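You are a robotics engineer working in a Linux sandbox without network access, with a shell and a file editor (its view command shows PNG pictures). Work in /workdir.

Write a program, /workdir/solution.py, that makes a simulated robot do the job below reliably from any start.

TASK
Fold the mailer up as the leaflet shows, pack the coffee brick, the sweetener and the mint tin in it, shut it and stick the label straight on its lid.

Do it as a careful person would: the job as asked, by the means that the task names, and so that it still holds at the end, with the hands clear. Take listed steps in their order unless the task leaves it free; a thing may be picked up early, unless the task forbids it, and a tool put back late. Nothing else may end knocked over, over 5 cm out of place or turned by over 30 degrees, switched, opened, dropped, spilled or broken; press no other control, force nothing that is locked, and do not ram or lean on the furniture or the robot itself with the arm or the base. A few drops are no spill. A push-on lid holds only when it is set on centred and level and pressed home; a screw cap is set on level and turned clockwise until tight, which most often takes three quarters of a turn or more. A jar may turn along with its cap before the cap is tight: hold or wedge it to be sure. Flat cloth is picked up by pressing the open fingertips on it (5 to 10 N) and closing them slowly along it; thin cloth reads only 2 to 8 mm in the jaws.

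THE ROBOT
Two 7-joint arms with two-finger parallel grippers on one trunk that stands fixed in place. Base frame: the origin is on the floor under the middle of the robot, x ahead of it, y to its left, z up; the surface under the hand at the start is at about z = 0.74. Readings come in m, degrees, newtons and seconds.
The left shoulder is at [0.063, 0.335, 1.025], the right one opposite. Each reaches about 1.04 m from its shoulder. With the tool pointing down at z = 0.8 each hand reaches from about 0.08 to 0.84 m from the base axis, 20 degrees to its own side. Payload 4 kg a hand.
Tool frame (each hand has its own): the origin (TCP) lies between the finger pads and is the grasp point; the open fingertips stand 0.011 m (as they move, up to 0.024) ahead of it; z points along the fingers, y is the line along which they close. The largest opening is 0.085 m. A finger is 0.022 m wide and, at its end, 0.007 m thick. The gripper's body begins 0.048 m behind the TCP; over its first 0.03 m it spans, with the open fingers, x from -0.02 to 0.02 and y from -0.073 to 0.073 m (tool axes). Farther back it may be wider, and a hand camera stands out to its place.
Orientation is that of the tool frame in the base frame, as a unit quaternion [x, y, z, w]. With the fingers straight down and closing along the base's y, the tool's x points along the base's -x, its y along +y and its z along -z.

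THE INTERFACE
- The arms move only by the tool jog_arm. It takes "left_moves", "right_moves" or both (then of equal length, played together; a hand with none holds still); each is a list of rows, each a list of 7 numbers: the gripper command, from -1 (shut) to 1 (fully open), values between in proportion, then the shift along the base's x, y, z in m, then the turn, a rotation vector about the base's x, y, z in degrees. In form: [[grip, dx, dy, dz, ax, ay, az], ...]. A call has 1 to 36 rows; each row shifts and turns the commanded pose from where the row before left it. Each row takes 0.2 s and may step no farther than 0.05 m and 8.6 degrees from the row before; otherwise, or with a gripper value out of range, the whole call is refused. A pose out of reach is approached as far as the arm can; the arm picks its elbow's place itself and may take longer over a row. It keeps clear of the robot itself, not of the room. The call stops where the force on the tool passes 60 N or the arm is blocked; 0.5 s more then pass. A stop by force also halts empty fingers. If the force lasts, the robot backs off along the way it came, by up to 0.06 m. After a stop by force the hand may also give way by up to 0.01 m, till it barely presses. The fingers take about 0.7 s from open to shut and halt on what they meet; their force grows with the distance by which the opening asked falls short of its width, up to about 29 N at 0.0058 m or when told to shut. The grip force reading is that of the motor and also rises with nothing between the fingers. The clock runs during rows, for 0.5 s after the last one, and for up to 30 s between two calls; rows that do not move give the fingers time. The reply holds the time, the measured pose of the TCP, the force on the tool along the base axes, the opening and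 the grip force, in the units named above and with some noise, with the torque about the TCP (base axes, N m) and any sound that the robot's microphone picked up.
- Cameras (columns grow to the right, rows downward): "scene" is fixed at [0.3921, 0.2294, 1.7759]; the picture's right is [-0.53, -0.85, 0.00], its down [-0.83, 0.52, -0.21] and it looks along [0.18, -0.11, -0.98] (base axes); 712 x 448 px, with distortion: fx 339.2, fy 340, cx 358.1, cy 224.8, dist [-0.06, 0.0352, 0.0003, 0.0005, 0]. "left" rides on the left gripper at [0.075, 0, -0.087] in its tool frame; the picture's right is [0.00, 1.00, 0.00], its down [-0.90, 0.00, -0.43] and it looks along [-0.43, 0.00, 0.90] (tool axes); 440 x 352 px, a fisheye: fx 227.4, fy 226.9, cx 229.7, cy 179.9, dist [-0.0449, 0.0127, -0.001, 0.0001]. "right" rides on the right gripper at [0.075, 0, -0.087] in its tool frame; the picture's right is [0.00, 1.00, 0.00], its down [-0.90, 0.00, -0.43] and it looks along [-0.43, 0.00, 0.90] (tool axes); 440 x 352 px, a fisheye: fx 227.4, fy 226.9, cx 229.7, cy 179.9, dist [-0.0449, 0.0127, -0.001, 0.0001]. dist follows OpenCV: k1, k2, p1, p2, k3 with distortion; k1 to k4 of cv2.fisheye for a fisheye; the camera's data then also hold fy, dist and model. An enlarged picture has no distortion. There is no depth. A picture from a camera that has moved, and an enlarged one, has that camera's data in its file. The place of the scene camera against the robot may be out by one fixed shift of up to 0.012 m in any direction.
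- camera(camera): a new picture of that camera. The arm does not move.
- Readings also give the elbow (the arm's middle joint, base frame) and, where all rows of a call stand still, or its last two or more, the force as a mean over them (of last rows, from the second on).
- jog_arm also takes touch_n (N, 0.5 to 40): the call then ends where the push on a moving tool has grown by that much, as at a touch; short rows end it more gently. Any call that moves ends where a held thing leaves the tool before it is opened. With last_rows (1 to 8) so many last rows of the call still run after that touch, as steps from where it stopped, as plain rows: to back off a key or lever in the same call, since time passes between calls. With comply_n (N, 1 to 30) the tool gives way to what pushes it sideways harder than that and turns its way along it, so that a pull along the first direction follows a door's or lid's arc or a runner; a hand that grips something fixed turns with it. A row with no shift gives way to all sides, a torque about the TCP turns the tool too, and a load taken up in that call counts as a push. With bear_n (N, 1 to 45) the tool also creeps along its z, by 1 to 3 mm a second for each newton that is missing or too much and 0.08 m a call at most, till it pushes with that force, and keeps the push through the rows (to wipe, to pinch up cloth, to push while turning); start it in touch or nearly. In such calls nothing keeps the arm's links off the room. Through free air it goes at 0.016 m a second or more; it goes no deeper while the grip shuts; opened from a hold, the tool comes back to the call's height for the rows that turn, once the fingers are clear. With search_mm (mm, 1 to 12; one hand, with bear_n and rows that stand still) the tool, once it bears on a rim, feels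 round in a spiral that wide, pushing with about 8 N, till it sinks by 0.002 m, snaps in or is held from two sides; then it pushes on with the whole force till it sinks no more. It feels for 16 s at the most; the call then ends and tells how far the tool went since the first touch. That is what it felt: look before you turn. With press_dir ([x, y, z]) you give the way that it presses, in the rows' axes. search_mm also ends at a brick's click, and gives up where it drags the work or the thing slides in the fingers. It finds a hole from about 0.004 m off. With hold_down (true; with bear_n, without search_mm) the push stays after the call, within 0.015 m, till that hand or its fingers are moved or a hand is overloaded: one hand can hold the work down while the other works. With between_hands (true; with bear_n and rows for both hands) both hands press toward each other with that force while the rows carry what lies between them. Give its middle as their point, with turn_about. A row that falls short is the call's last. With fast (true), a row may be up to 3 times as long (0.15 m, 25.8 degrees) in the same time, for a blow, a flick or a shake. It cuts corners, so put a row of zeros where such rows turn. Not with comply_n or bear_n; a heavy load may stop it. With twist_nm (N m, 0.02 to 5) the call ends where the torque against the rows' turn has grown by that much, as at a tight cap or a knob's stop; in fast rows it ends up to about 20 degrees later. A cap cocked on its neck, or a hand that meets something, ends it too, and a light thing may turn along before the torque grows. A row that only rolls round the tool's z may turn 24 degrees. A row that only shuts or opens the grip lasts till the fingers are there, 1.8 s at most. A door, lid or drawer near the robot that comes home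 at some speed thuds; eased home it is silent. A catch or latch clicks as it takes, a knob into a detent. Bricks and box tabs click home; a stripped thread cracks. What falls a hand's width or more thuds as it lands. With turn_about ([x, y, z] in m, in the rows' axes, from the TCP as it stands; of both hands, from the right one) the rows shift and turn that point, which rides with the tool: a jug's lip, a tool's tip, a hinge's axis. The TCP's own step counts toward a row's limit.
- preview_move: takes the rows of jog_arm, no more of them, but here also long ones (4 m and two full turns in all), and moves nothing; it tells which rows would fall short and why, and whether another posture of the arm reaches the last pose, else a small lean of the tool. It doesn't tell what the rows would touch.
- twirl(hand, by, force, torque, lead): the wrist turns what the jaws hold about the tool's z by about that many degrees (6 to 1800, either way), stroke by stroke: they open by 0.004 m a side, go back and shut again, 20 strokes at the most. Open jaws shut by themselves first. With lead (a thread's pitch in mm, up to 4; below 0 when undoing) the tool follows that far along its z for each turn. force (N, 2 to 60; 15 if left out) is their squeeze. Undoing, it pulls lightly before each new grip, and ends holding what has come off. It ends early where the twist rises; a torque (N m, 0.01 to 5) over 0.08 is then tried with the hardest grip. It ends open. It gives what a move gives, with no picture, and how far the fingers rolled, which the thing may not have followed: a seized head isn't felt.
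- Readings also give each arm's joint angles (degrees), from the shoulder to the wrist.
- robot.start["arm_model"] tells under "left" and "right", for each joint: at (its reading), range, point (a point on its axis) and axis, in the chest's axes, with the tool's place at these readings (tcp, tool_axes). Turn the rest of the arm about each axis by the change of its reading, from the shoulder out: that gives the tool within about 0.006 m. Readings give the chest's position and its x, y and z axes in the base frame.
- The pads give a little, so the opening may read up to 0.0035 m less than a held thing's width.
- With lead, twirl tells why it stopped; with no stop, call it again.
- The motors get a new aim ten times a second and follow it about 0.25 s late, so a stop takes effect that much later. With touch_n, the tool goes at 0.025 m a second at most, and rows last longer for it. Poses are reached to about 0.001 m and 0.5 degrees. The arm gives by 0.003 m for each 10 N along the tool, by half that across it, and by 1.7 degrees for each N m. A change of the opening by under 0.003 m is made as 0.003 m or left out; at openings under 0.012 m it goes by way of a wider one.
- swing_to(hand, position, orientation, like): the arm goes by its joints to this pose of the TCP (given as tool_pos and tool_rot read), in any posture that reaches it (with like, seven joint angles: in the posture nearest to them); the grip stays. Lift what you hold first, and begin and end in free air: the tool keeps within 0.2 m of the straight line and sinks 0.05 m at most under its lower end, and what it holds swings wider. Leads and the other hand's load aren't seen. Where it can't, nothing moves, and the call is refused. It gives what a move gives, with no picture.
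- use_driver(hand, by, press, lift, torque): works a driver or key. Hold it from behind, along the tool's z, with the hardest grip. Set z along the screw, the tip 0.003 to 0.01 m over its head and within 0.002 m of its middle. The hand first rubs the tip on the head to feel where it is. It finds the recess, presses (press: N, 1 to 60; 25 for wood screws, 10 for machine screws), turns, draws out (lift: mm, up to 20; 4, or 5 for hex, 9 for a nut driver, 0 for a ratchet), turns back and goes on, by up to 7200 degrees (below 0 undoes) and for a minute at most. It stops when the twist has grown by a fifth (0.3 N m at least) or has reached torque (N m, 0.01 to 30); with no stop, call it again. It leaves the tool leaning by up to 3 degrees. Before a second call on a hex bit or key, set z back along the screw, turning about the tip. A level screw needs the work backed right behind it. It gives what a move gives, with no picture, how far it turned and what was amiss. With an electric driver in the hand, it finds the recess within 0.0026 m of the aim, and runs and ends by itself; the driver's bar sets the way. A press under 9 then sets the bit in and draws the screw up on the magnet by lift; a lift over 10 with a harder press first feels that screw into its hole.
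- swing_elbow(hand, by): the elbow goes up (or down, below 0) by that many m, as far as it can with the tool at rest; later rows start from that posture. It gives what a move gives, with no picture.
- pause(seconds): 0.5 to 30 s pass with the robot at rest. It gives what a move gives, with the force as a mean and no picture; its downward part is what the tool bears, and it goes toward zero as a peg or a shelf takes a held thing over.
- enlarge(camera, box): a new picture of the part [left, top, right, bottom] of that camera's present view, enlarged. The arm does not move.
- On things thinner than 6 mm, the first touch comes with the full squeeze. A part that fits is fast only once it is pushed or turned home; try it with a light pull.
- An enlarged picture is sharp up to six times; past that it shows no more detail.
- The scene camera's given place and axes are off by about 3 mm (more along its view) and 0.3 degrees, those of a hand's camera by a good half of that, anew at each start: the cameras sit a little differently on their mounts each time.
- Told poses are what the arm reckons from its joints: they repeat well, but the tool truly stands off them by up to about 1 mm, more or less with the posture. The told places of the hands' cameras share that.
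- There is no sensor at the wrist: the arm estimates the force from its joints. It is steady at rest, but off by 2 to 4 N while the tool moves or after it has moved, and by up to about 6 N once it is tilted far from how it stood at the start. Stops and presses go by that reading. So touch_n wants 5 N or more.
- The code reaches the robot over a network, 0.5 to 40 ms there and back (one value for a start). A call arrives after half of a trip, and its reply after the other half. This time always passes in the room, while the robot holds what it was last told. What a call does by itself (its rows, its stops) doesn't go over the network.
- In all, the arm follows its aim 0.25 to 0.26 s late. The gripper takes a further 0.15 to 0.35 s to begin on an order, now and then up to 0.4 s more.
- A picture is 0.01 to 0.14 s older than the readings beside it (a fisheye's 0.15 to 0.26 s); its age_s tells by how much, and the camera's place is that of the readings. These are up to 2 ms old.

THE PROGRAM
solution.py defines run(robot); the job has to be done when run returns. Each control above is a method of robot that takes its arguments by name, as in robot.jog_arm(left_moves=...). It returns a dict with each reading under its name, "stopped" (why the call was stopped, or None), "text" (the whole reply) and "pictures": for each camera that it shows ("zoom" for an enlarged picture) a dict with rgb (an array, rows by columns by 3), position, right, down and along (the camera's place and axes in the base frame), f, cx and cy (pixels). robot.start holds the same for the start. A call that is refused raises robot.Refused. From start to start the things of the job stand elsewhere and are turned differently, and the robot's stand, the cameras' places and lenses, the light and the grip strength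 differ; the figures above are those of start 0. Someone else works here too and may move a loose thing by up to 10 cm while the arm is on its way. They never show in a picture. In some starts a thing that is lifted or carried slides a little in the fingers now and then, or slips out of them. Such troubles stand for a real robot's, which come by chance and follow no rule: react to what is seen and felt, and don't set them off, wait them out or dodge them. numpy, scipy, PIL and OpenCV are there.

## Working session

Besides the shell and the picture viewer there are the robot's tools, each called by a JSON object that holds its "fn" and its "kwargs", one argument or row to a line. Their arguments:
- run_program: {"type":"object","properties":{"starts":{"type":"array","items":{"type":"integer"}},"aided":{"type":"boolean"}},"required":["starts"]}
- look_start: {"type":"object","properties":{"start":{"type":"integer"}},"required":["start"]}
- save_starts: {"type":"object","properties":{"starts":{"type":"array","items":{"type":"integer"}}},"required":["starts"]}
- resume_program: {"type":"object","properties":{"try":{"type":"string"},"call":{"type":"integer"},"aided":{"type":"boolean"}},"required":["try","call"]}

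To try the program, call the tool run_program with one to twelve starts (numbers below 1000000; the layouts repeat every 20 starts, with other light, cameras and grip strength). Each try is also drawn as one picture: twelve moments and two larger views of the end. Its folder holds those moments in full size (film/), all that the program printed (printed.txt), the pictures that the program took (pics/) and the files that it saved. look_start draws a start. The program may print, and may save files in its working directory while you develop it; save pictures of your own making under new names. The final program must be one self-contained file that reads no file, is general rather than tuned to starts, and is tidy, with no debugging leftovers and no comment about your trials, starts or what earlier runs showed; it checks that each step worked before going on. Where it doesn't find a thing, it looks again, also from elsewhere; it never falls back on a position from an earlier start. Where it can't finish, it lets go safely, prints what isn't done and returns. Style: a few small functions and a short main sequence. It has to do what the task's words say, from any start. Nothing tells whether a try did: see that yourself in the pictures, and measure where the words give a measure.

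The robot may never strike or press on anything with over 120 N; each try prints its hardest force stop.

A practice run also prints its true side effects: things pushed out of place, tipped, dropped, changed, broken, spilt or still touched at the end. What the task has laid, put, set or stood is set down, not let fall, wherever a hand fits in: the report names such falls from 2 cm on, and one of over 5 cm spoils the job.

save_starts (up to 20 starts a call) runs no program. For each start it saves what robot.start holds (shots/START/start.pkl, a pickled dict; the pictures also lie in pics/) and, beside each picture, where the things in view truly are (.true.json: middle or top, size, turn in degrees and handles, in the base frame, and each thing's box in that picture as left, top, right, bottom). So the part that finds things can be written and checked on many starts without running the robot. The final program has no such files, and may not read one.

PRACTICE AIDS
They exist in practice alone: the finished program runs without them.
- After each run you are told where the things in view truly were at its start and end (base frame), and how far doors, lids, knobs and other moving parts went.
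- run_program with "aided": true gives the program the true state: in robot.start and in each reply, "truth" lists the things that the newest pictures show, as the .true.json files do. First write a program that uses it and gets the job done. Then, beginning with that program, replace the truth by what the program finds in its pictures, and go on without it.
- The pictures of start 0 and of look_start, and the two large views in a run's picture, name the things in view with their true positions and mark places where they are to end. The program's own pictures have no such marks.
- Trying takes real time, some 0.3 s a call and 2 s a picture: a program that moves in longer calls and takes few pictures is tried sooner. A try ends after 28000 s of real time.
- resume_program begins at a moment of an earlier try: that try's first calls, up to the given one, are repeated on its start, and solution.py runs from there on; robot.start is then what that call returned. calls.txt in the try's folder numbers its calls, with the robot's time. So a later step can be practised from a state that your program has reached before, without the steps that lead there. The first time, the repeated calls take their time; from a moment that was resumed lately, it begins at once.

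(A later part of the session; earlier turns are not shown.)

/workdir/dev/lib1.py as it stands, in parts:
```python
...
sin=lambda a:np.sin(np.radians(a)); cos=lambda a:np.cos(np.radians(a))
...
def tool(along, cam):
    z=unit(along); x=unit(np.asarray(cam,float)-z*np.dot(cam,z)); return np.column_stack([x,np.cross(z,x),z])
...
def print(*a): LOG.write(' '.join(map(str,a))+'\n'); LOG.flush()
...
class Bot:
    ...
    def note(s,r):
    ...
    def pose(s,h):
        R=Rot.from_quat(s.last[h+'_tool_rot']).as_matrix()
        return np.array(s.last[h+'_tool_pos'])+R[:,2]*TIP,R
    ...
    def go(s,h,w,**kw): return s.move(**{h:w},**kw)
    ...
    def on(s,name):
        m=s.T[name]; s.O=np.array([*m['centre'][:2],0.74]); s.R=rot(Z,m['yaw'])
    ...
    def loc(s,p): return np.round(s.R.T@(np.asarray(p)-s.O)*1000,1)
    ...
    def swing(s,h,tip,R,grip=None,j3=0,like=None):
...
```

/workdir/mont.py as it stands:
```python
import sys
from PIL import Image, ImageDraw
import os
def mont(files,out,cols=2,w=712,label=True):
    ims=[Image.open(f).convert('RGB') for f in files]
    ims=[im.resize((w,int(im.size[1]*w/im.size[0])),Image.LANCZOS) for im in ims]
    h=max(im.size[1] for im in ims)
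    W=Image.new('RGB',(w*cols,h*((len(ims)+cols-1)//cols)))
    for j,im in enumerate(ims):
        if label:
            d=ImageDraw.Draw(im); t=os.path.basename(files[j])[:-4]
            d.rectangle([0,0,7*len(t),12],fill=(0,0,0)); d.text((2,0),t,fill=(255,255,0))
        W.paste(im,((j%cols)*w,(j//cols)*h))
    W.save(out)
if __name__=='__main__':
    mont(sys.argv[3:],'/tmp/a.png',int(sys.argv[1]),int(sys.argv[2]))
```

{"fn": "run_program", "kwargs": {
  "starts": [3,11,6,14],
  "aided": true
}}

```text
start 3: the program ran to its end; ended at 20 s after 19 calls; force stops 1, the hardest at 70 N; side effects: parcel label is still touched; picture: runs/079_start3/film.png
truly, at the start (base frame, m): mailer middle [0.381, 0.104, 0.741], turned -130.0 degrees; coffee brick middle [0.311, 0.345, 0.751], turned 108.0 degrees; mailer inside top [0.384, 0.102, 0.743], turned -130.0 degrees; sweetener middle [0.412, 0.373, 0.75], turned -45.0 degrees; mint tin middle [0.686, 0.294, 0.75], turned -86.0 degrees; label middle [0.481, -0.273, 0.815], turned -75.0 degrees; mailer right back ear middle [0.374, -0.059, 0.741], turned to 0.0 degrees (shut 90.0, open 0.0); mailer right outer wall middle [0.292, -0.001, 0.741], turned to 0.0 degrees (shut 90.0, open 0.0); mailer left inner wall middle [0.518, 0.268, 0.741], turned to 0.0 degrees (shut 90.0, open 0.0); mailer right wall top middle [0.268, -0.03, 0.741], turned to 0.0 degrees (shut 90.0, open 0.0); mailer back wall middle [0.458, 0.039, 0.741], turned to -0.0 degrees (shut 90.0, open 0.0); mailer right lid wing middle [0.459, -0.116, 0.741], turned to 0.0 degrees (shut 90.0, open 0.0); mailer left wall top middle [0.494, 0.239, 0.741], turned to 0.0 degrees (shut 90.0, open 0.0); mailer right inner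 wall middle [0.244, -0.059, 0.741], turned to 0.0 degrees (shut 90.0, open 0.0); mailer left front ear middle [0.388, 0.268, 0.741], turned to -0.0 degrees (shut 90.0, open 0.0); mailer lid middle [0.534, -0.025, 0.741], turned to -0.0 degrees (shut 90.0, open 0.0)
truly, at the end (base frame, m): mailer middle [0.381, 0.104, 0.741], turned -130.0 degrees; coffee brick middle [0.311, 0.345, 0.751], turned 108.0 degrees; mailer inside top [0.384, 0.102, 0.743], turned -130.0 degrees; sweetener middle [0.412, 0.373, 0.75], turned -45.0 degrees; mint tin middle [0.686, 0.294, 0.75], turned -86.0 degrees; label middle [0.512, -0.274, 0.848], turned -74.0 degrees; label feeder middle [0.522, -0.273, 0.798], turned -75.0 degrees; green coffee capsule middle [0.43, -0.42, 0.762], turned -23.0 degrees; purple coffee capsule middle [0.345, -0.42, 0.762], turned -90.0 degrees; pod tier middle [0.56, -0.45, 0.755], turned -90.0 degrees; mailer right lid wing middle [0.459, -0.116, 0.741], turned to 0.0 degrees (shut 90.0, open 0.0); purple coffee capsule middle [0.43, -0.505, 0.762], turned 4.0 degrees; green coffee capsule middle [0.345, -0.505, 0.762], turned 71.0 degrees; mailer tuck flap middle [0.608, -0.086, 0.741], turned to -0.0 degrees (shut 90.0, open 0.0); mailer right back ear middle [0.374, -0.059, 0.741], turned to 0.0 degrees (shut 90.0, open 0.0); mailer lid middle [0.534, -0.025, 0.741], turned to -0.0 degrees (shut 90.0, open 0.0)
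truly, parts that move: mailer right back ear turns from 90 (shut) to 0 (open) degrees: 0 at the start, 0 to 0 on the way, 0 at the end; mailer right outer wall turns from 90 (shut) to 0 (open) degrees: 0 at the start, 0 to 0 on the way, 0 at the end; mailer left inner wall turns from 90 (shut) to 0 (open) degrees: 0 at the start, 0 to 0 on the way, 0 at the end; mailer right wall top turns from 90 (shut) to 0 (open) degrees: 0 at the start, 0 to 0 on the way, 0 at the end; mailer back wall turns from 90 (shut) to 0 (open) degrees: -0 at the start, -0 to -0 on the way, -0 at the end; mailer right lid wing turns from 90 (shut) to 0 (open) degrees: 0 at the start, 0 to 0 on the way, 0 at the end; mailer left wall top turns from 90 (shut) to 0 (open) degrees: 0 at the start, 0 to 0 on the way, 0 at the end; mailer right inner wall turns from 90 (shut) to 0 (open) degrees: 0 at the start, 0 to 0 on the way, 0 at the end

start 11: the program ran to its end; ended at 55 s after 36 calls; force stops 0; side effects: none; picture: runs/079_start11/film.png
truly, at the start (base frame, m): mailer middle [0.423, -0.017, 0.741], turned -101.0 degrees; coffee brick middle [0.761, 0.093, 0.751], turned 120.0 degrees; mailer inside top [0.427, -0.018, 0.743], turned -101.0 degrees; sweetener middle [0.578, 0.277, 0.75], turned 146.0 degrees; mint tin middle [0.627, 0.154, 0.75], turned -29.0 degrees; label middle [0.38, -0.428, 0.815], turned -95.0 degrees; mailer left inner wall middle [0.465, 0.192, 0.741], turned to 0.0 degrees (shut 90.0, open 0.0); mailer left wall top middle [0.458, 0.156, 0.741], turned to 0.0 degrees (shut 90.0, open 0.0); mailer left outer wall middle [0.45, 0.119, 0.741], turned to 0.0 degrees (shut 90.0, open 0.0); mailer left back ear middle [0.547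, 0.091, 0.741], turned to 0.0 degrees (shut 90.0, open 0.0); mailer left front ear middle [0.351, 0.13, 0.741], turned to -0.0 degrees (shut 90.0, open 0.0); mailer left lid wing middle [0.644, 0.06, 0.741], turned to 0.0 degrees (shut 90.0, open 0.0); mailer right outer wall middle [0.397, -0.152, 0.741], turned to 0.0 degrees (shut 90.0, open 0.0); mailer right back ear middle [0.496, -0.164, 0.741], turned to 0.0 degrees (shut 90.0, open 0.0); mailer right wall top middle [0.389, -0.189, 0.741], turned to 0.0 degrees (shut 90.0, open 0.0); mailer right inner wall middle [0.382, -0.226, 0.741], turned to 0.0 degrees (shut 90.0, open 0.0)
truly, at the end (base frame, m): mailer middle [0.423, -0.017, 0.741], turned -101.0 degrees; coffee brick middle [0.761, 0.093, 0.751], turned 120.0 degrees; mailer inside top [0.427, -0.018, 0.743], turned -101.0 degrees; sweetener middle [0.578, 0.277, 0.75], turned 146.0 degrees; mint tin middle [0.627, 0.154, 0.75], turned -29.0 degrees; label middle [0.41, -0.429, 0.816], turned -96.0 degrees; label feeder middle [0.407, -0.431, 0.777], turned -95.0 degrees; purple coffee capsule middle [0.395, -0.57, 0.762], turned -90.0 degrees; green coffee capsule middle [0.48, -0.57, 0.762], turned -23.0 degrees; mailer right inner wall middle [0.382, -0.226, 0.741], turned to 0.0 degrees (shut 90.0, open 0.0); green coffee capsule middle [0.395, -0.655, 0.762], turned 71.0 degrees; mailer right wall top middle [0.389, -0.189, 0.741], turned to 0.0 degrees (shut 90.0, open 0.0); purple coffee capsule middle [0.48, -0.655, 0.762], turned 4.0 degrees; mailer right back ear middle [0.496, -0.164, 0.741], turned to 0.0 degrees (shut 90.0, open 0.0); mailer right outer wall middle [0.397, -0.152, 0.741], turned to 0.0 degrees (shut 90.0, open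 0.0); pod tier middle [0.61, -0.6, 0.755], turned -90.0 degrees
truly, parts that move: mailer left inner wall turns from 90 (shut) to 0 (open) degrees: 0 at the start, 0 to 0 on the way, 0 at the end; mailer left wall top turns from 90 (shut) to 0 (open) degrees: 0 at the start, 0 to 0 on the way, 0 at the end; mailer left outer wall turns from 90 (shut) to 0 (open) degrees: 0 at the start, 0 to 0 on the way, 0 at the end; mailer left back ear turns from 90 (shut) to 0 (open) degrees: 0 at the start, 0 to 0 on the way, 0 at the end; mailer left front ear turns from 90 (shut) to 0 (open) degrees: -0 at the start, -0 to -0 on the way, -0 at the end; mailer left lid wing turns from 90 (shut) to 0 (open) degrees: 0 at the start, 0 to 0 on the way, 0 at the end; mailer right outer wall turns from 90 (shut) to 0 (open) degrees: 0 at the start, 0 to 0 on the way, 0 at the end; mailer right back ear turns from 90 (shut) to 0 (open) degrees: 0 at the start, 0 to 0 on the way, 0 at the end

start 6: the program crashed; ended at 22 s after 21 calls; force stops 0; side effects: parcel label is still touched; parcel label feed is still touched; picture: runs/079_start6/film.png
truly, at the start (base frame, m): mailer middle [0.575, 0.086, 0.741], turned -95.0 degrees; coffee brick middle [0.444, 0.364, 0.751], turned -23.0 degrees; mailer inside top [0.579, 0.086, 0.743], turned -95.0 degrees; sweetener middle [0.741, 0.302, 0.75], turned -155.0 degrees; mint tin middle [0.841, 0.356, 0.75], turned -6.0 degrees; label middle [0.677, -0.259, 0.815], turned -128.0 degrees; mailer right front ear middle [0.465, -0.035, 0.741], turned to -0.0 degrees (shut 90.0, open 0.0); mailer right wall top middle [0.56, -0.089, 0.741], turned to 0.0 degrees (shut 90.0, open 0.0); mailer right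 outer wall middle [0.563, -0.051, 0.741], turned to 0.0 degrees (shut 90.0, open 0.0); mailer right inner wall middle [0.557, -0.126, 0.741], turned to 0.0 degrees (shut 90.0, open 0.0); mailer left front ear middle [0.487, 0.224, 0.741], turned to -0.0 degrees (shut 90.0, open 0.0); mailer left inner wall middle [0.593, 0.299, 0.741], turned to 0.0 degrees (shut 90.0, open 0.0); mailer left wall top middle [0.59, 0.262, 0.741], turned to 0.0 degrees (shut 90.0, open 0.0); mailer front wall middle [0.475, 0.095, 0.741], turned to 0.0 degrees (shut 90.0, open 0.0); mailer left outer wall middle [0.587, 0.224, 0.741], turned to 0.0 degrees (shut 90.0, open 0.0); mailer right back ear middle [0.663, -0.051, 0.741], turned to 0.0 degrees (shut 90.0, open 0.0)
truly, at the end (base frame, m): mailer middle [0.575, 0.086, 0.741], turned -95.0 degrees; coffee brick middle [0.444, 0.364, 0.751], turned -23.0 degrees; mailer inside top [0.579, 0.086, 0.743], turned -95.0 degrees; sweetener middle [0.741, 0.302, 0.75], turned -155.0 degrees; mint tin middle [0.841, 0.356, 0.75], turned -6.0 degrees; label middle [0.709, -0.282, 0.828], turned -127.0 degrees; label feeder middle [0.689, -0.271, 0.777], turned -128.0 degrees; green coffee capsule middle [0.58, -0.42, 0.762], turned -23.0 degrees; mailer right inner wall middle [0.557, -0.126, 0.741], turned to 0.0 degrees (shut 90.0, open 0.0); pod tier middle [0.71, -0.45, 0.755], turned -90.0 degrees; mailer right wall top middle [0.56, -0.089, 0.741], turned to 0.0 degrees (shut 90.0, open 0.0); purple coffee capsule middle [0.495, -0.42, 0.762], turned -90.0 degrees; mailer right back ear middle [0.663, -0.051, 0.741], turned to 0.0 degrees (shut 90.0, open 0.0); purple coffee capsule middle [0.58, -0.505, 0.762], turned 4.0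 degrees; mailer right outer wall middle [0.563, -0.051, 0.741], turned to 0.0 degrees (shut 90.0, open 0.0); mailer right lid wing middle [0.766, -0.048, 0.741], turned to 0.0 degrees (shut 90.0, open 0.0)
truly, parts that move: mailer right front ear turns from 90 (shut) to 0 (open) degrees: -0 at the start, -0 to -0 on the way, -0 at the end; mailer right wall top turns from 90 (shut) to 0 (open) degrees: 0 at the start, 0 to 0 on the way, 0 at the end; mailer right outer wall turns from 90 (shut) to 0 (open) degrees: 0 at the start, 0 to 0 on the way, 0 at the end; mailer right inner wall turns from 90 (shut) to 0 (open) degrees: 0 at the start, 0 to 0 on the way, 0 at the end; mailer left front ear turns from 90 (shut) to 0 (open) degrees: -0 at the start, -0 to -0 on the way, -0 at the end; mailer left inner wall turns from 90 (shut) to 0 (open) degrees: 0 at the start, 0 to 0 on the way, 0 at the end; mailer left wall top turns from 90 (shut) to 0 (open) degrees: 0 at the start, 0 to 0 on the way, 0 at the end; mailer front wall turns from 90 (shut) to 0 (open) degrees: 0 at the start, 0 to 0 on the way, 0 at the end
Traceback (most recent call last):
  File "solution.py", line 136, in run
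    try: main(Bot(robot))
         ~~~~^^^^^^^^^^^^
  File "solution.py", line 274, in main
    b.swing('left',(-25,62,150),tool((0.55,0,-1),(-1,0,0)),0)
    ~~~~~~~^^^^^^^^^^^^^^^^^^^^^^^^^^^^^^^^^^^^^^^^^^^^^^^^^^
  File "solution.py", line 124, in swing
    r=s.note(s.r.swing_to(hand=h,position=list(map(float,t)),orientation=list(map(float,Rot.from_matrix(R).as_quat())),like=like or [float(j1),40,j3,85,0,55,float(j7)]))
             ~~~~~~~~~~~~^^^^^^^^^^^^^^^^^^^^^^^^^^^^^^^^^^^^^^^^^^^^^^^^^^^^^^^^^^^^^^^^^^^^^^^^^^^^^^^^^^^^^^^^^^^^^^^^^^^^^^^^^^^^^^^^^^^^^^^^^^^^^^^^^^^^^^^^^^^^^^^
Refused: it found no way there; nothing moved

start 14: the program crashed; ended at 18 s after 21 calls; force stops 0; side effects: parcel label is still touched; parcel label feed is still touched; picture: runs/079_start14/film.png
truly, at the start (base frame, m): mailer middle [0.535, -0.013, 0.741], turned -98.0 degrees; coffee brick middle [0.692, 0.211, 0.751], turned 171.0 degrees; mailer inside top [0.538, -0.013, 0.743], turned -98.0 degrees; sweetener middle [0.598, 0.309, 0.75], turned -71.0 degrees; mint tin middle [0.791, 0.166, 0.75], turned -62.0 degrees; label middle [0.656, -0.392, 0.815], turned -70.0 degrees; mailer right front ear middle [0.418, -0.128, 0.741], turned to -0.0 degrees (shut 90.0, open 0.0); mailer right outer wall middle [0.516, -0.15, 0.741], turned to 0.0 degrees (shut 90.0, open 0.0); mailer right wall top middle [0.511, -0.187, 0.741], turned to 0.0 degrees (shut 90.0, open 0.0); mailer front wall middle [0.435, 0.001, 0.741], turned to 0.0 degrees (shut 90.0, open 0.0); mailer right inner wall middle [0.506, -0.224, 0.741], turned to 0.0 degrees (shut 90.0, open 0.0); mailer left front ear middle [0.453, 0.129, 0.741], turned to -0.0 degrees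 (shut 90.0, open 0.0); mailer right back ear middle [0.616, -0.155, 0.741], turned to 0.0 degrees (shut 90.0, open 0.0); mailer left inner wall middle [0.563, 0.198, 0.741], turned to 0.0 degrees (shut 90.0, open 0.0); mailer left wall top middle [0.558, 0.162, 0.741], turned to 0.0 degrees (shut 90.0, open 0.0); mailer left outer wall middle [0.553, 0.124, 0.741], turned to 0.0 degrees (shut 90.0, open 0.0)
truly, at the end (base frame, m): mailer middle [0.535, -0.013, 0.741], turned -98.0 degrees; coffee brick middle [0.692, 0.211, 0.751], turned 171.0 degrees; mailer inside top [0.538, -0.013, 0.743], turned -98.0 degrees; sweetener middle [0.598, 0.309, 0.75], turned -71.0 degrees; mint tin middle [0.791, 0.166, 0.75], turned -62.0 degrees; label middle [0.687, -0.38, 0.826], turned -71.0 degrees; label feeder middle [0.664, -0.386, 0.777], turned -74.0 degrees; green coffee capsule middle [0.58, -0.52, 0.762], turned -23.0 degrees; pod tier middle [0.71, -0.55, 0.755], turned -90.0 degrees; purple coffee capsule middle [0.495, -0.52, 0.762], turned -90.0 degrees; purple coffee capsule middle [0.58, -0.605, 0.762], turned 4.0 degrees; mailer right inner wall middle [0.506, -0.224, 0.741], turned to 0.0 degrees (shut 90.0, open 0.0); green coffee capsule middle [0.495, -0.605, 0.762], turned 71.0 degrees; mailer right back ear middle [0.616, -0.155, 0.741], turned to 0.0 degrees (shut 90.0, open 0.0); mailer right lid wing middle [0.719, -0.156, 0.741], turned to 0.0 degrees (shut 90.0, open 0.0); mailer right wall top middle [0.511, -0.187, 0.741], turned to 0.0 degrees (shut 90.0, open 0.0)
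truly, parts that move: mailer right front ear turns from 90 (shut) to 0 (open) degrees: -0 at the start, -0 to -0 on the way, -0 at the end; mailer right outer wall turns from 90 (shut) to 0 (open) degrees: 0 at the start, 0 to 0 on the way, 0 at the end; mailer right wall top turns from 90 (shut) to 0 (open) degrees: 0 at the start, 0 to 0 on the way, 0 at the end; mailer front wall turns from 90 (shut) to 0 (open) degrees: 0 at the start, 0 to 0 on the way, 0 at the end; mailer right inner wall turns from 90 (shut) to 0 (open) degrees: 0 at the start, 0 to 0 on the way, 0 at the end; mailer left front ear turns from 90 (shut) to 0 (open) degrees: -0 at the start, -0 to -0 on the way, -0 at the end; mailer right back ear turns from 90 (shut) to 0 (open) degrees: 0 at the start, 0 to 0 on the way, 0 at the end; mailer left inner wall turns from 90 (shut) to 0 (open) degrees: 0 at the start, 0 to 0 on the way, 0 at the end
Traceback (most recent call last):
  File "solution.py", line 136, in run
    try: main(Bot(robot))
         ~~~~^^^^^^^^^^^^
  File "solution.py", line 274, in main
    b.swing('left',(-25,62,150),tool((0.55,0,-1),(-1,0,0)),0)
    ~~~~~~~^^^^^^^^^^^^^^^^^^^^^^^^^^^^^^^^^^^^^^^^^^^^^^^^^^
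  File "solution.py", line 124, in swing
    r=s.note(s.r.swing_to(hand=h,position=list(map(float,t)),orientation=list(map(float,Rot.from_matrix(R).as_quat())),like=like or [float(j1),40,j3,85,0,55,float(j7)]))
             ~~~~~~~~~~~~^^^^^^^^^^^^^^^^^^^^^^^^^^^^^^^^^^^^^^^^^^^^^^^^^^^^^^^^^^^^^^^^^^^^^^^^^^^^^^^^^^^^^^^^^^^^^^^^^^^^^^^^^^^^^^^^^^^^^^^^^^^^^^^^^^^^^^^^^^^^^^^
Refused: it found no way there; nothing moved
```

```bash
cd /workdir; for s in 3 11 6 14; do echo == $s; cut -c1-200 runs/079_start$s/log.txt; done; python3 mont.py 4 440 runs/079_start11/{in,up,laid,away}.png runs/079_start3/{in,halt}.png runs/079_start6/{up,laid}.png runs/079_start14/{in,up,laid,ups}.png
```

```text
== 3
45 -50 45 {'name': 'label', 'centre': [0.481, -0.273, 0.815], 'size': [0.095, 0.095, 0.0], 'yaw': -75.0, 'tilt': 0, 'foot_top_z': [0.814, 0.816]}
   swing right [-83.0, 62.6, -61.5, 111.4, -10.3, 50.7, 165.7]
near t=8 tip 53,-67,110 F -3,1,-2 o44.4 label 0,0,75 -75.0 0 [0.814, 0.816]
in t=10 tip 0,-36,77 F -2,-1,-2 o44.4 label 0,0,75 -75.0 0 [0.814, 0.816]
lift t=14 tip 0,-20,92 F -4,3,-16 o0.3 label -1,10,88 -74.0 1 [0.816, 0.841]
up t=16 tip 1,-22,170 F -4,-1,-23 o5.3 label 2,0,140 -75.0 42 [0.843, 0.918]
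z45 t=18 tip 7,26,141 F 7,-9,2 o2.8 label 7,54,115 -75.0 35 [0.824, 0.887]
   STOP stopped in row 6 (right hand): the force on the tool passed its limit at 70 N (the reading
HALT #18 t=20 | l -629,186,300 e -0,0,0 F -0,-0,0 o85.1 | r 10,-2,126 e 0,0,0 F -3,-4,-11 o0.3 || [-390.    1.] -130.0 0 
== 11
45 -50 25 {'name': 'label', 'centre': [0.38, -0.428, 0.815], 'size': [0.095, 0.095, 0.0], 'yaw': -95.0, 'tilt': 0, 'foot_top_z': [0.814, 0.816]}
   swing right [-93.6, 43.3, -20.6, 116.5, -33.8, 70.7, -154.7]
near t=18 tip 54,-68,109 F 0,-0,1 o44.1 label 0,0,75 -95.0 0 [0.814, 0.816]
in t=20 tip -0,-35,77 F 1,-1,2 o44.1 label 0,0,75 -95.0 0 [0.814, 0.816]
lift t=23 tip 0,-20,94 F 1,3,-13 o0.4 label -1,9,93 -95.0 4 [0.818, 0.847]
up t=25 tip -0,-24,167 F 2,0,2 o0.4 label -0,3,155 -96.0 21 [0.876, 0.915]
z45 t=27 tip -0,24,126 F -0,-1,2 o0.4 label -0,51,114 -96.0 23 [0.833, 0.874]
laid t=29 tip -1,6,96 F 3,2,25 o0.4 label -1,35,90 -95.0 16 [0.815, 0.845]
   swing left [58.2, 66.5, 14.3, 25.6, -33.7, 67.8, -132.8]
hold #24 t=48 | l -24,63,81 e 1,1,8 F -3,-0,8 o0.0 | r -1,5,95 e -1,-0,8 F 3,0,25 o0.4 || [-413.2    7. ] -101.0 0 
held t=48 tip -1,5,95 F 3,0,25 o0.4 label -2,34,90 -96.0 26 [0.815, 0.844]
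open t=49 tip -2,6,99 F 2,-0,25 o9.1 label -2,34,91 -92.0 23 [0.815, 0.847]
out t=51 tip -0,-24,105 F 2,-0,2 o12.2 label -2,31,82 -95.0 11 [0.815, 0.829]
away t=52 tip 61,-71,175 F 1,-2,1 o12.2 label -2,31,80 -96.0 8 [0.815, 0.824]
free t=54 tip 61,-71,175 F 1,-2,2 o12.2 label -2,30,76 -96.0 1 [0.815, 0.816]
   TEXT left hand out of reach, approached as far as the arm can: row 2 (row 2: joint 4 at its end (1 is at the shoulder); short by 0.003 m and 1.0 degrees)
   STOP 
HALT #35 t=55 | l -15,50,112 e 0,0,0 F 2,1,-0 o0.0 | r 61,-71,176 e -0,-0,-0 F 2,-2,2 o12.2 || [-413.2    7. ] -101.0 0 
== 6
35 -50 35 {'name': 'label', 'centre': [0.677, -0.259, 0.815], 'size': [0.095, 0.095, 0.0], 'yaw': -128.0, 'tilt': 0, 'foot_top_z': [0.814, 0.816]}
   swing right [-51.1, 92.8, -85.1, 144.8, -16.8, -77.1, 156.4]
near t=11 tip 53,-71,100 F 0,-2,-3 o44.1 label 0,0,75 -128.0 0 [0.814, 0.816]
in t=13 tip -1,-33,73 F 1,-2,-3 o44.1 label 0,0,75 -128.0 0 [0.814, 0.816]
lift t=16 tip -1,-22,92 F -1,0,-16 o0.4 label -1,8,90 -128.0 4 [0.818, 0.842]
up t=18 tip -0,-21,169 F 1,-2,-3 o0.4 label 1,1,148 -127.0 45 [0.854, 0.923]
z45 t=20 tip -1,27,129 F -0,-1,-3 o0.4 label 0,48,108 -127.0 46 [0.814, 0.883]
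laid t=22 tip -1,8,91 F 1,-3,2 o0.4 label -2,39,88 -127.0 11 [0.815, 0.841]
== 14
45 -35 30 {'name': 'label', 'centre': [0.656, -0.392, 0.815], 'size': [0.095, 0.095, 0.0], 'yaw': -70.0, 'tilt': 0, 'foot_top_z': [0.814, 0.816]}
   swing right [-58.9, 54.4, -33.8, 79.0, -29.2, 66.0, 175.5]
near t=6 tip 40,-76,119 F -1,2,-1 o43.9 label 0,0,75 -70.0 0 [0.814, 0.816]
in t=8 tip -0,-35,77 F 0,0,-1 o43.9 label 0,0,75 -70.0 0 [0.814, 0.816]
lift t=12 tip -1,-20,93 F 0,4,-16 o0.4 label -2,6,93 -71.0 4 [0.818, 0.847]
up t=13 tip -0,-24,168 F -2,2,-1 o0.4 label 1,-1,150 -71.0 41 [0.858, 0.921]
z45 t=16 tip -0,25,127 F -1,3,-2 o0.4 label 0,47,109 -71.0 41 [0.817, 0.881]
laid t=18 tip -0,6,89 F -1,1,2 o0.4 label -1,33,86 -71.0 11 [0.814, 0.839]
```

View /tmp/a.png

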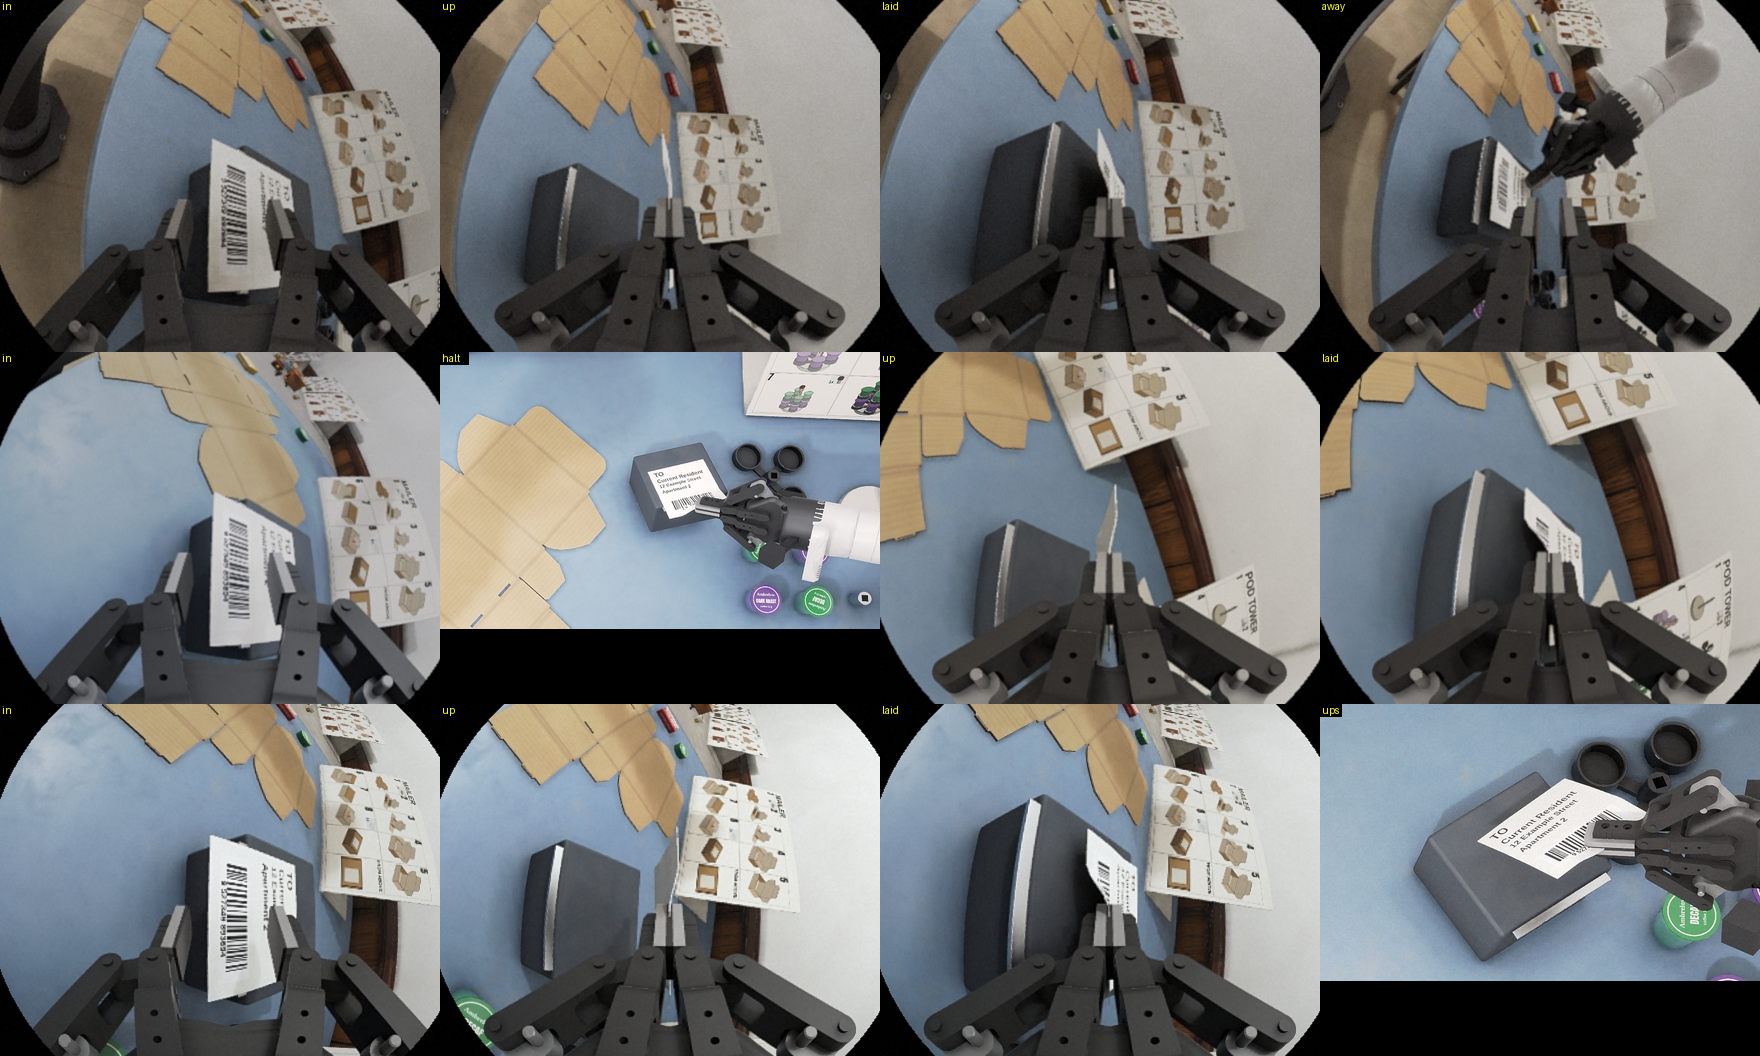

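```bash
cd /workdir; for r in runs/078* runs/077* runs/075* runs/074* runs/073* runs/065* runs/064* runs/062* runs/061* runs/060*; do echo == $r; cut -c1-150 $r/log.txt | head -14; done; tail -8 runs/078*/calls.txt | cut -c1-300; sed -n '/^def main/,$p' runs/077_start3/solution.py
```

```text
== runs/078_start3
0 t=32.5 [-28.7 -31.2  78.5] [-1.9 -2.  -1.2] o23.40 0.0
lift t=35.2 [-27.9 -31.7  92.1] [-2.1 -3.1 -1.6] o0.30 24.6
 t=35 tip -28,-32,92 F -2,-3,-2 o0.3 label 0,-2,86 -75.0 12 [0.815, 0.837] feeder 0,35,37
 t=36 tip -28,-36,153 F -2,-4,-2 o0.3 label -0,-13,136 -79.0 31 [0.847, 0.905] feeder 0,35,37
== runs/077_start10
   swing right [-20.9, 57.3, -9.9, 51.7, -18.7, 87.3, -58.1]
== runs/077_start16
   swing right [-18.9, 53.0, -8.5, 60.7, -24.3, 74.8, -70.3]
   swing left [75.7, 43.1, 27.5, 116.3, -7.5, -38.9, 55.0]
shut #7 t=28 | l -30,-30,84 e 0,0,1 F 1,2,6 o0.0 || [-299.9 -151.6] -60.0 0 
variant 30 -30 (-5, -5, 10)
0.25 [-30.7 -31.   85.7] [0.5 1.  3.2] 24.3
0.5 [-32.2 -32.3  88.5] [-0.3  0.9  1.9] 24.2
0.75 [-33.7 -33.   90.3] [-0.3  1.4  1.4] 24.2
FREE
 t=33 tip -34,-38,150 F 0,1,2 o0.0 label -0,1,75 -92.0 0 [0.814, 0.816] feeder -0,36,37
== runs/077_start2
   swing right [-24.9, 51.6, -14.7, 64.8, -20.7, 68.7, -76.3]
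   swing left [54.2, 41.5, 7.2, 113.2, 3.0, -40.6, 65.2]
shut #7 t=28 | l -28,-31,80 e 0,0,0 F -1,2,2 o0.4 || [-223.3 -207.9] -80.0 0 
variant 15 -28 (-9, -7, 6)
0.25 [-28.  -31.2  79.6] [ 3.9  8.5 -1.6] 17.4
0.5 [-27.9 -31.2  79.6] [ 8.9 13.4 -4.3] 17.7
0.75 [-28.5 -31.9  80. ] [12.  16.9 -6.8] 18.2
1 [-36.8 -38.2  85.3] [-0.6  2.2  0.8] 17.5
FREE
 t=33 tip -36,-44,146 F -1,2,-0 o0.4 label -8,-16,128 -104.0 30 [0.84, 0.896] feeder -0,36,37
== runs/077_start3
   swing right [-21.9, 43.8, -17.4, 82.2, -17.7, 68.7, -58.8]
   swing left [51.3, 59.4, -57.3, 110.7, -61.2, -96.7, 114.8]
shut #7 t=34 | l -28,-30,80 e -0,1,0 F -4,-0,-1 o0.3 || [-390.    1.] -130.0 0 
variant 15 -28 (-9, -7, 6)
0.25 [-28.4 -30.1  79.7] [ 3.2  3.4 -4.1] 24.0
0.5 [-28.5 -30.1  79.8] [ 8.8  6.  -6.7] 24.0
0.75 [-28.9 -30.4  79.9] [15.8  9.5 -9.5] 24.3
1 [-31.2 -31.5  80.4] [ 19.3  10.3 -10.6] 24.9
1 [-31.8 -31.9  80.7] [16.4  8.8 -9.6] 24.3
1 [-31.9 -31.9  80.8] [16.2  8.5 -9.5] 24.4
1.3 [-33.6 -33.1  81.3] [ 17.6  10.5 -10.3] 24.7
1.3 [-34.4 -33.8  81.9] [15.   9.  -9.6] 24.9
 t=42 tip -34,-34,82 F 15,9,-10 o0.7 label 0,1,80 -75.0 0 [0.814, 0.825] feeder 0,36,37
== runs/075_start2
(-13, 0, 4) FREE 30 s F [14.7 11.3 -4.5] [ 8.9  2.2 -1.2] [-2.5  1.1  1.5] tip [ -2.6 -36.4  80.9] [-13.1 -31.6  83.1] ff 17.2
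(13, 0, 4) held 46 s F [-15.3  -8.9  -0.2] [-9.5 -4.5 -2.4] [-9.5 -4.5 -2.4] tip [  5.4 -32.5  75. ] [  5.4 -32.4  75.1] ff 22.5
(0, -8, 4) FREE 21 s F [ 6.  15.5 -8. ] [ 4.5 13.2 -7.5] [ 1.   6.7 -7.8] tip [ -1.2 -33.1  75.2] [ -1.7 -34.9  80.5] ff 17.6
(0, 8, 0) held 46 s F [ -8.3 -15.3   1.4] [ -6.5 -12.    1.4] [ -6.3 -11.8   1.4] tip [  0.7 -31.2  75. ] [  0.7 -31.2  75. ] ff 22.9
(0, 0, 12) held 46 s F [ 2.8  3.5 -6.4] [ 1.8  3.1 -6.9] [ 1.7  2.9 -6.4] tip [ -1.  -32.8  75.1] [ -1.  -32.8  75. ] ff 22.8
(-7, 0, 0) held 46 s F [ 5.9  5.2 -4.5] [ 2.9  2.7 -3.8] [ 3.   2.4 -3.6] tip [ -2.6 -34.1  75.4] [ -2.6 -34.1  75.4] ff 22.0
(-13, 0, 4) FREE 23 s F [10.4  6.1 -6.5] [ 7.3  4.5 -5.3] [ 4.1 -0.4 -4.9] tip [ -6.8 -34.6  75.4] [ -7.9 -35.2  80.8] ff 17.8
(13, 0, 4) held 46 s F [-15.3  -7.5  -0.4] [-9.9 -3.  -2.2] [-9.9 -2.9 -2. ] tip [  5.5 -31.9  74.8] [  5.5 -32.   75. ] ff 22.8
(0, -8, 4) held 46 s F [ 2.1  9.  -7.2] [ 0.6  6.  -6.1] [-0.   6.1 -6.1] tip [ -0.2 -36.5  81.2] [ -0.2 -36.5  81.2] ff 17.6
(0, 8, 0) held 46 s F [-12.3 -20.9   8. ] [ -6.7 -14.2   6. ] [ -7.3 -14.2   6. ] tip [  1.8 -33.2  79.8] [  1.8 -33.   79.8] ff 17.5
(0, 0, 12) held 46 s F [ 2.2  3.9 -6.5] [ 0.8  3.1 -6.1] [ 0.8  3.1 -6.3] tip [ -1.1 -33.3  75. ] [ -1.1 -33.3  75. ] ff 22.4
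(-7, 0, 0) held 46 s F [ 7.3  5.  -0.9] [ 5.   3.4 -0.2] [ 4.9  3.3 -0.2] tip [ -1.2 -33.5  75.2] [ -1.2 -33.5  75.2] ff 22.5
== runs/074_start2
65 t=819.2 [ -0.2 -23.   89.6] [1.3 0.2 3.1] [-0.2, 0.04, -0.06] o0.40
s19 t=822.5 [  0.9 -24.2  92. ] [-0.2  0.9  0.6] [-0.22, 0.07, -0.04] o0.40
s19 t=825.0 [  0.8 -24.1  92.1] [1.1 0.5 1.8] [-0.22, 0.05, -0.06] o0.40
s19 t=827.5 [  0.7 -24.2  91.9] [1.  0.5 1.9] [-0.22, 0.03, -0.07] o0.40
s19 t=830.0 [  0.7 -24.2  91.9] [0.9 0.6 1.9] [-0.22, 0.02, -0.08] o0.40
s19 t=832.6 [  0.7 -24.2  91.9] [1.  0.6 1.9] [-0.21, 0.03, -0.08] o0.40
s19 t=835.1 [  0.7 -24.2  91.9] [0.9 0.6 2. ] [-0.22, 0.03, -0.07] o0.40
 t=835 tip 1,-24,92 F 1,1,2 o0.4 label 1,0,89 -100.0 0 [0.814, 0.845] feeder -0,36,37
s22 t=838.4 [  0.5 -25.2  94.6] [-0.1  0.3  0.3] [-0.27, 0.04, -0.06] o0.40
s22 t=840.9 [  0.5 -25.2  94.7] [0.7 0.  1.2] [-0.26, 0.03, -0.06] o0.40
s22 t=843.4 [  0.4 -25.2  94.7] [ 0.8 -0.1  1.3] [-0.26, 0.02, -0.07] o0.40
s22 t=845.9 [  0.4 -25.2  94.7] [ 0.7 -0.1  1.4] [-0.24, 0.02, -0.08] o0.40
s22 t=848.4 [  0.4 -25.2  94.7] [0.7 0.  1.4] [-0.24, 0.03, -0.08] o0.40
s22 t=851.0 [  0.4 -25.1  94.7] [0.7 0.  1.4] [-0.24, 0.04, -0.08] o0.40
== runs/073_start2
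t=819.7 [ -2.6 -32.6  79.9] [15.1  7.1 -5. ] [-0.38, 0.18, -0.57] o0.40 17.5
t=821.6 [ -2.9 -33.   80.1] [13.2  3.3 -3.5] [-0.38, 0.22, -0.6] o0.40 17.3
t=823.1 [ -3.2 -33.3  80.2] [13.7  5.5 -4.5] [-0.38, 0.18, -0.59] o0.40 17.7
t=824.6 [ -3.1 -33.6  80.3] [13.6  4.9 -4.2] [-0.36, 0.26, -0.43] o0.40 17.6
t=826.7 [ -3.4 -33.8  80.3] [12.9  3.8 -3.8] [-0.43, 0.21, -0.37] o0.40 17.5
t=828.2 [ -3.5 -34.   80.4] [12.3  3.5 -3.5] [-0.43, 0.15, -0.55] o0.40 17.8
t=829.7 [ -3.7 -34.2  80.4] [11.4  3.2 -3.1] [-0.42, 0.12, -0.49] o0.40 18.0
t=831.7 [ -3.8 -34.4  80.5] [11.4  2.6 -3.1] [-0.42, 0.11, -0.56] o0.40 17.5
t=833.2 [ -3.8 -34.9  80.6] [11.5  1.9 -2.8] [-0.42, 0.07, -0.35] o0.40 17.7
t=834.7 [ -4.1 -34.9  80.7] [10.1  2.2 -2.5] [-0.39, 0.09, -0.62] o0.40 18.1
t=836.6 [ -4.1 -35.2  80.7] [10.1  1.5 -2.4] [-0.39, 0.08, -0.67] o0.40 17.5
t=838.2 [ -4.1 -35.3  80.7] [10.3  1.1 -2.1] [-0.38, 0.13, -0.56] o0.40 17.5
t=839.7 [ -4.2 -35.4  80.7] [10.1  1.  -2. ] [-0.45, 0.21, -0.42] o0.40 17.4
t=841.7 [ -3.7 -35.6  80.8] [11.5  1.9 -2.5] [-0.47, 0.19, -0.55] o0.40 17.7
== runs/065_start3
   swing right [-32.2, 20.3, -27.1, 119.1, -16.2, 39.7, -53.9]
   swing left [35.8, 53.9, 0.0, 50.3, -34.2, 64.9, -133.4]
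down #11 t=26 | r -0,-48,77 e -0,-1,5 F -0,-2,10 o0.0 || [-390.    1.] -130.0 0 
    label [ 0.  0. 75.] -75.0 0 [0.813, 0.816] feeder [ 0.4 36.1 37. ] -75.0
down #13 t=27 | r -0,-48,76 e -0,-1,10 F -2,-5,23 o0.0 || [-390.    1.] -130.0 0 
    label [ 0.  0. 74.] -75.0 0 [0.813, 0.816] feeder [ 0.4 36.1 37. ] -75.0
down #15 t=29 | r -0,-48,75 e -0,-1,17 F -2,-8,40 o0.0 || [-390.    1.] -130.0 0 
    label [ 0.  0. 74.] -75.0 0 [0.812, 0.816] feeder [ 0.4 36.1 37. ] -75.0
   STOP stopped in row 4 (right hand): the force on the tool passed its limit at 64 N (the reading
HALT #17 t=30 | l -20,73,82 e 9,5,34 F -2,-1,3 o0.0 | r 2,-48,77 e 0,0,0 F 0,-3,8 o0.0 || [-390.    1.] -130.0 0 
== runs/064_start3
shut #10 t=48 | l 2,-30,84 e -0,-0,1 F -4,-2,3 o0.3 || [-390.    1.] -130.0 0 
beta100 #12 t=51 | l 1,-13,91 e -1,-0,1 F 1,1,-1 o0.3 || [-390.    1.] -130.0 0 
    label [ 2.3  8.7 91. ] -75.0 0 [0.814, 0.847] feeder [ 0.4 36.1 37. ] -75.0
pull #14 t=53 | l 2,-13,94 e -1,-1,-2 F 2,-0,-7 o0.3 || [-390.    1.] -130.0 0 
    label [ 2.3  8.7 91. ] -75.0 0 [0.814, 0.847] feeder [ 0.4 36.1 37. ] -75.0
beta112 #16 t=54 | l 2,-9,94 e 0,1,4 F 0,1,4 o0.3 || [-390.    1.] -130.0 0 
    label [ 2.3  8.7 90. ] -75.0 0 [0.814, 0.845] feeder [ 0.4 36.1 37. ] -75.0
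pull #18 t=55 | l 2,-8,94 e -0,-1,-1 F 0,-1,0 o0.3 || [-390.    1.] -130.0 0 
    label [ 2.3  8.7 90. ] -75.0 0 [0.814, 0.845] feeder [ 0.4 36.1 37. ] -75.0
    label [ 0.  0. 75.] -75.0 0 [0.814, 0.816] feeder [ 0.4 36.1 37. ] -75.0
   TEXT left hand out of reach, approached as far as the arm can: row 6 (row 6: joint 7 at its end (1 is at the shoulder); short by 0.002 m and 8.0 de
   STOP 
HALT #26 t=62 | l 1,-42,133 e 0,0,0 F -1,-1,1 o0.0 | r 25,70,81 e 0,5,22 F 1,0,36 o0.0 || [-390.    1.] -130.0 0 
== runs/062_start3
shut #9 t=47 | l -31,-29,83 e 1,1,0 F -1,-1,1 o0.3 || [-390.    1.] -130.0 0 
up3 #10 t=49 | l -31,-28,84 e 1,1,-3 F -1,-0,-5 o0.3 || [-390.    1.] -130.0 0 
    label [ 0.5  1.9 83. ] -75.0 0 [0.814, 0.832] feeder [ 0.4 36.1 37. ]
up6 #12 t=50 | l -32,-28,84 e 0,2,-5 F -0,1,-10 o0.7 || [-390.    1.] -130.0 0 
    label [ 1.7  2.6 84. ] -75.0 0 [0.814, 0.833] feeder [ 0.4 36.1 37. ]
up10 #14 t=52 | l -32,-28,84 e 0,2,-9 F 3,3,-15 o0.7 || [-390.    1.] -130.0 0 
    label [ 1.7  2.6 84. ] -75.0 0 [0.814, 0.834] feeder [ 0.4 36.1 37. ]
up15 #20 t=54 | l -32,-28,85 e 0,2,-13 F 4,3,-21 o1.0 || [-390.    1.] -130.0 0 
    label [ 1.7  2.6 85. ] -75.0 0 [0.814, 0.835] feeder [ 0.4 36.1 37. ]
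up20 #22 t=55 | l -31,-28,86 e 1,2,-17 F 7,3,-23 o1.8 || [-390.    1.] -130.0 0 
    label [ 1.7  2.6 85. ] -75.0 0 [0.814, 0.836] feeder [ 0.4 36.1 37. ]
up28 #24 t=57 | l -32,-28,86 e 0,2,-25 F 11,5,-23 o1.8 || [-390.    1.] -130.0 0 
    label [ 0.8  2.9 85. ] -75.0 0 [0.814, 0.837] feeder [ 0.4 36.1 37. ]
wait #30 t=78 | l -30,-30,100 e 2,-1,-11 F 4,0,-19 o4.6 || [-390.    1.] -130.0 0 
== runs/061_start3
shut #4 t=41 | l 3,-30,84 e 1,-0,1 F -0,-3,2 o0.3 || [-390.    1.] -130.0 0 
beta #5 t=43 | l 2,-16,91 e 0,-0,0 F 1,-1,2 o0.3 || [-390.    1.] -130.0 0 
    label [ 2.3  8.7 91. ] -75.0 0 [0.814, 0.848] feeder [ 0.4 36.1 37. ]
brisk #7 t=45 | l -0,-8,107 e -2,-13,-24 F -1,-9,-16 o0.7 || [-390.    1.] -130.0 0 
    label [ 1.7 14.  97. ] -75.0 4 [0.818, 0.856] feeder [ 0.2 39.3 42. ]
== runs/060_start3
   swing right [-20.8, 40.3, -14.7, 78.1, -19.4, 76.3, -59.9]
   swing left [52.7, 58.3, -58.5, 105.9, -62.8, -96.0, 119.2]
in #11 t=37 | l 2,-26,82 e -0,1,0 F -1,-4,-1 o31.5 || [-390.    1.] -130.0 0 
shut #13 t=40 | l 1,-29,83 e -1,0,0 F -4,-1,2 o0.3 || [-390.    1.] -130.0 0 
beta #14 t=43 | l 1,-16,91 e -1,0,0 F 0,3,1 o0.3 || [-390.    1.] -130.0 0 
    label [ 2.3  8.7 91. ] -75.0 0 [0.814, 0.848] [0.095, 0.095, 0.0] feeder [ 0.4 36.1 37. ]
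 pull3 #17 t=44 | l 1,-16,92 e -1,0,-2 F 1,3,-1 o0.3 || [-390.    1.] -130.0 0 
    label [ 3.3  8.4 91. ] -75.0 0 [0.814, 0.848] [0.095, 0.095, 0.0] feeder [ 0.4 36.1 37. ]
 pull8 #20 t=46 | l 1,-16,96 e -1,-0,-3 F -1,2,-6 o0.3 || [-390.    1.] -130.0 0 
    label [ 3.3  8.4 91. ] -75.0 0 [0.814, 0.848] [0.095, 0.095, 0.0] feeder [ 0.4 36.1 37. ]
 pull16 #23 t=49 | l 2,-15,105 e -0,-4,-2 F -1,-2,-8 o0.3 || [-390.    1.] -130.0 0 
    label [ 1.  -0.3 91. ] -75.0 0 [0.814, 0.847] [0.095, 0.095, 0.0] feeder [ 0.4 36.1 37. ]
   STOP stopped in row 9 (left hand): the held thing left the tool; the commanded pose is now the 
 pull30 #27 t=53 | l 2,-3,121 e 0,-0,0 F 0,-0,1 o0.0 || [-390.    1.] -130.0 0 
5 30.1 s jog_arm
6 32.5 s jog_arm
7 32.5 s camera
8 33.3 s jog_arm
9 35.2 s jog_arm
10 35.2 s camera
11 36.4 s jog_arm
12 36.4 s camera
def main(b):
    b.only=('x',); h='left'
    if 'label' not in b.T: b.note(b.r.camera(camera='scene'))
    b.on('label'); key=(round(b.T['label']['centre'][0],2),int(b.T['label']['yaw']))
    B,x,d={(0.48,-75):(15,-28,(-9,-7,6)),(0.57,-76):(15,-28,(0,-9,6)),(0.61,-100):(15,-28,(-9,-7,6)),(0.6,-92):(30,-30,(-5,-5,10))}[key]
    b.swing('right',(20,62,130),tool((-0.6,0,-1),(1,0,0)),0)
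    b.go('right',[(20,62,85),(20,62,62)],speed=0.08)
    b.swing(h,(-90,-100,180),LR(30,35),24,like=[40,45,0,110,20,-50,50])
    b.go(h,[at(B,50,x=x-20),at(B,15,x=x)],speed=0.1)
    b.go(h,(*at(B,16,x=x),0),wait=3); b.rep('shut',[h]); print('variant',B,x,d)
    w=np.array(at(B,16,x=x)[:3]); p0=b.loc(b.pose(h)[0])
    for k in (0.25,0.5,0.75,1,1,1,1.3,1.3):
        q=w+k*np.array(d); b.go(h,tuple(q),speed=0.02,wait=1); p=b.loc(b.pose(h)[0]); print(k,p,b.R.T@b.last[h+'_contact_force'],b.last[h+'_finger_force'])
        if k>=0.75 and np.linalg.norm(p-q)<2: print('FREE'); b.go(h,(p[0],p[1]-5,p[2]+60)); break
    lab(b)
```

```bash
cd /workdir; cat > dev/e8.py <<'E'
def LR(beta,a,flip=1):
    f=np.array([0,cos(beta),-sin(beta)]); return tool(cos(a)*f+sin(a)*X,(cos(a)*X-sin(a)*f)*np.sign(a)*flip)
def lab(b,tag='',h='right'):
    b.note(b.r.camera(camera=h)); t=b.T['label']; s=lambda v:','.join('%.0f'%e for e in v); f=b.now.get('label feeder')
    print(tag,'t=%.1f'%b.last['clock'],'tip',s(b.loc(b.pose(h)[0])),'F',s(b.R.T@b.last[h+'_contact_force']),'o%.1f'%(b.last[h+'_opening']*1000),b.last[h+'_finger_force'],'label',s(b.loc(t['centre'])),t['yaw'],t['tilt'],t['foot_top_z'],f and s(b.loc(f['centre'])))
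def main(b):
    b.only=('x',); h='right'
    if 'label' not in b.T: b.note(b.r.camera(camera=h))
    b.on('label'); k=int(round(b.T['label']['centre'][0]*100))
    B,A,x,flip={48:(18,-45,0,1),38:(25,-45,0,1),68:(35,-45,0,1),66:(25,-45,26,1)}.get(k,(45,-50,45)); print(B,A,x)
    def at(s,n,x=x,yf=-15.8,z=75,B=B,back=0):
        R=LR(B,A,flip); return (*(np.array([x,yf-s*cos(B)+n*sin(B),z+s*sin(B)+n*cos(B)])-R[:,2]*back),R)
    op=2*(31.7*sin(B)+5+3)
    w=at(50,3); b.swing(h,np.add(w[:3],(0,0,60)),w[3],op)
    b.go(h,[w,at(16,3)],speed=0.08); lab(b,'in')
    b.go(h,[(0,),at(19,6),at(22,12)],speed=0.03); lab(b,'lift')
    b.go(h,at(16,0,z=160,yf=-10,B=40),wait=3); lab(b,'up')
    y0=35.5-15.8
    b.go(h,[at(16,0,B=40,z=75+z,yf=y0+63.3-np.sqrt(63.3**2-min(z,50)**2)) for z in (70,50,42,35,25,15,5)],speed=0.06,wait=10); lab(b,'laid')
    b.go(h,(*at(16,3,z=80,yf=y0,B=40),12),wait=2); lab(b,'open')
    b.go(h,at(50,3,z=80,yf=y0,B=40),speed=0.04); lab(b,'out')
    b.go(h,at(50,3,z=130,yf=y0,B=40,back=30)); lab(b,'away')
E
cat dev/lib1.py dev/s1.py dev/e8.py > solution.py
```

```text
(no output)
```

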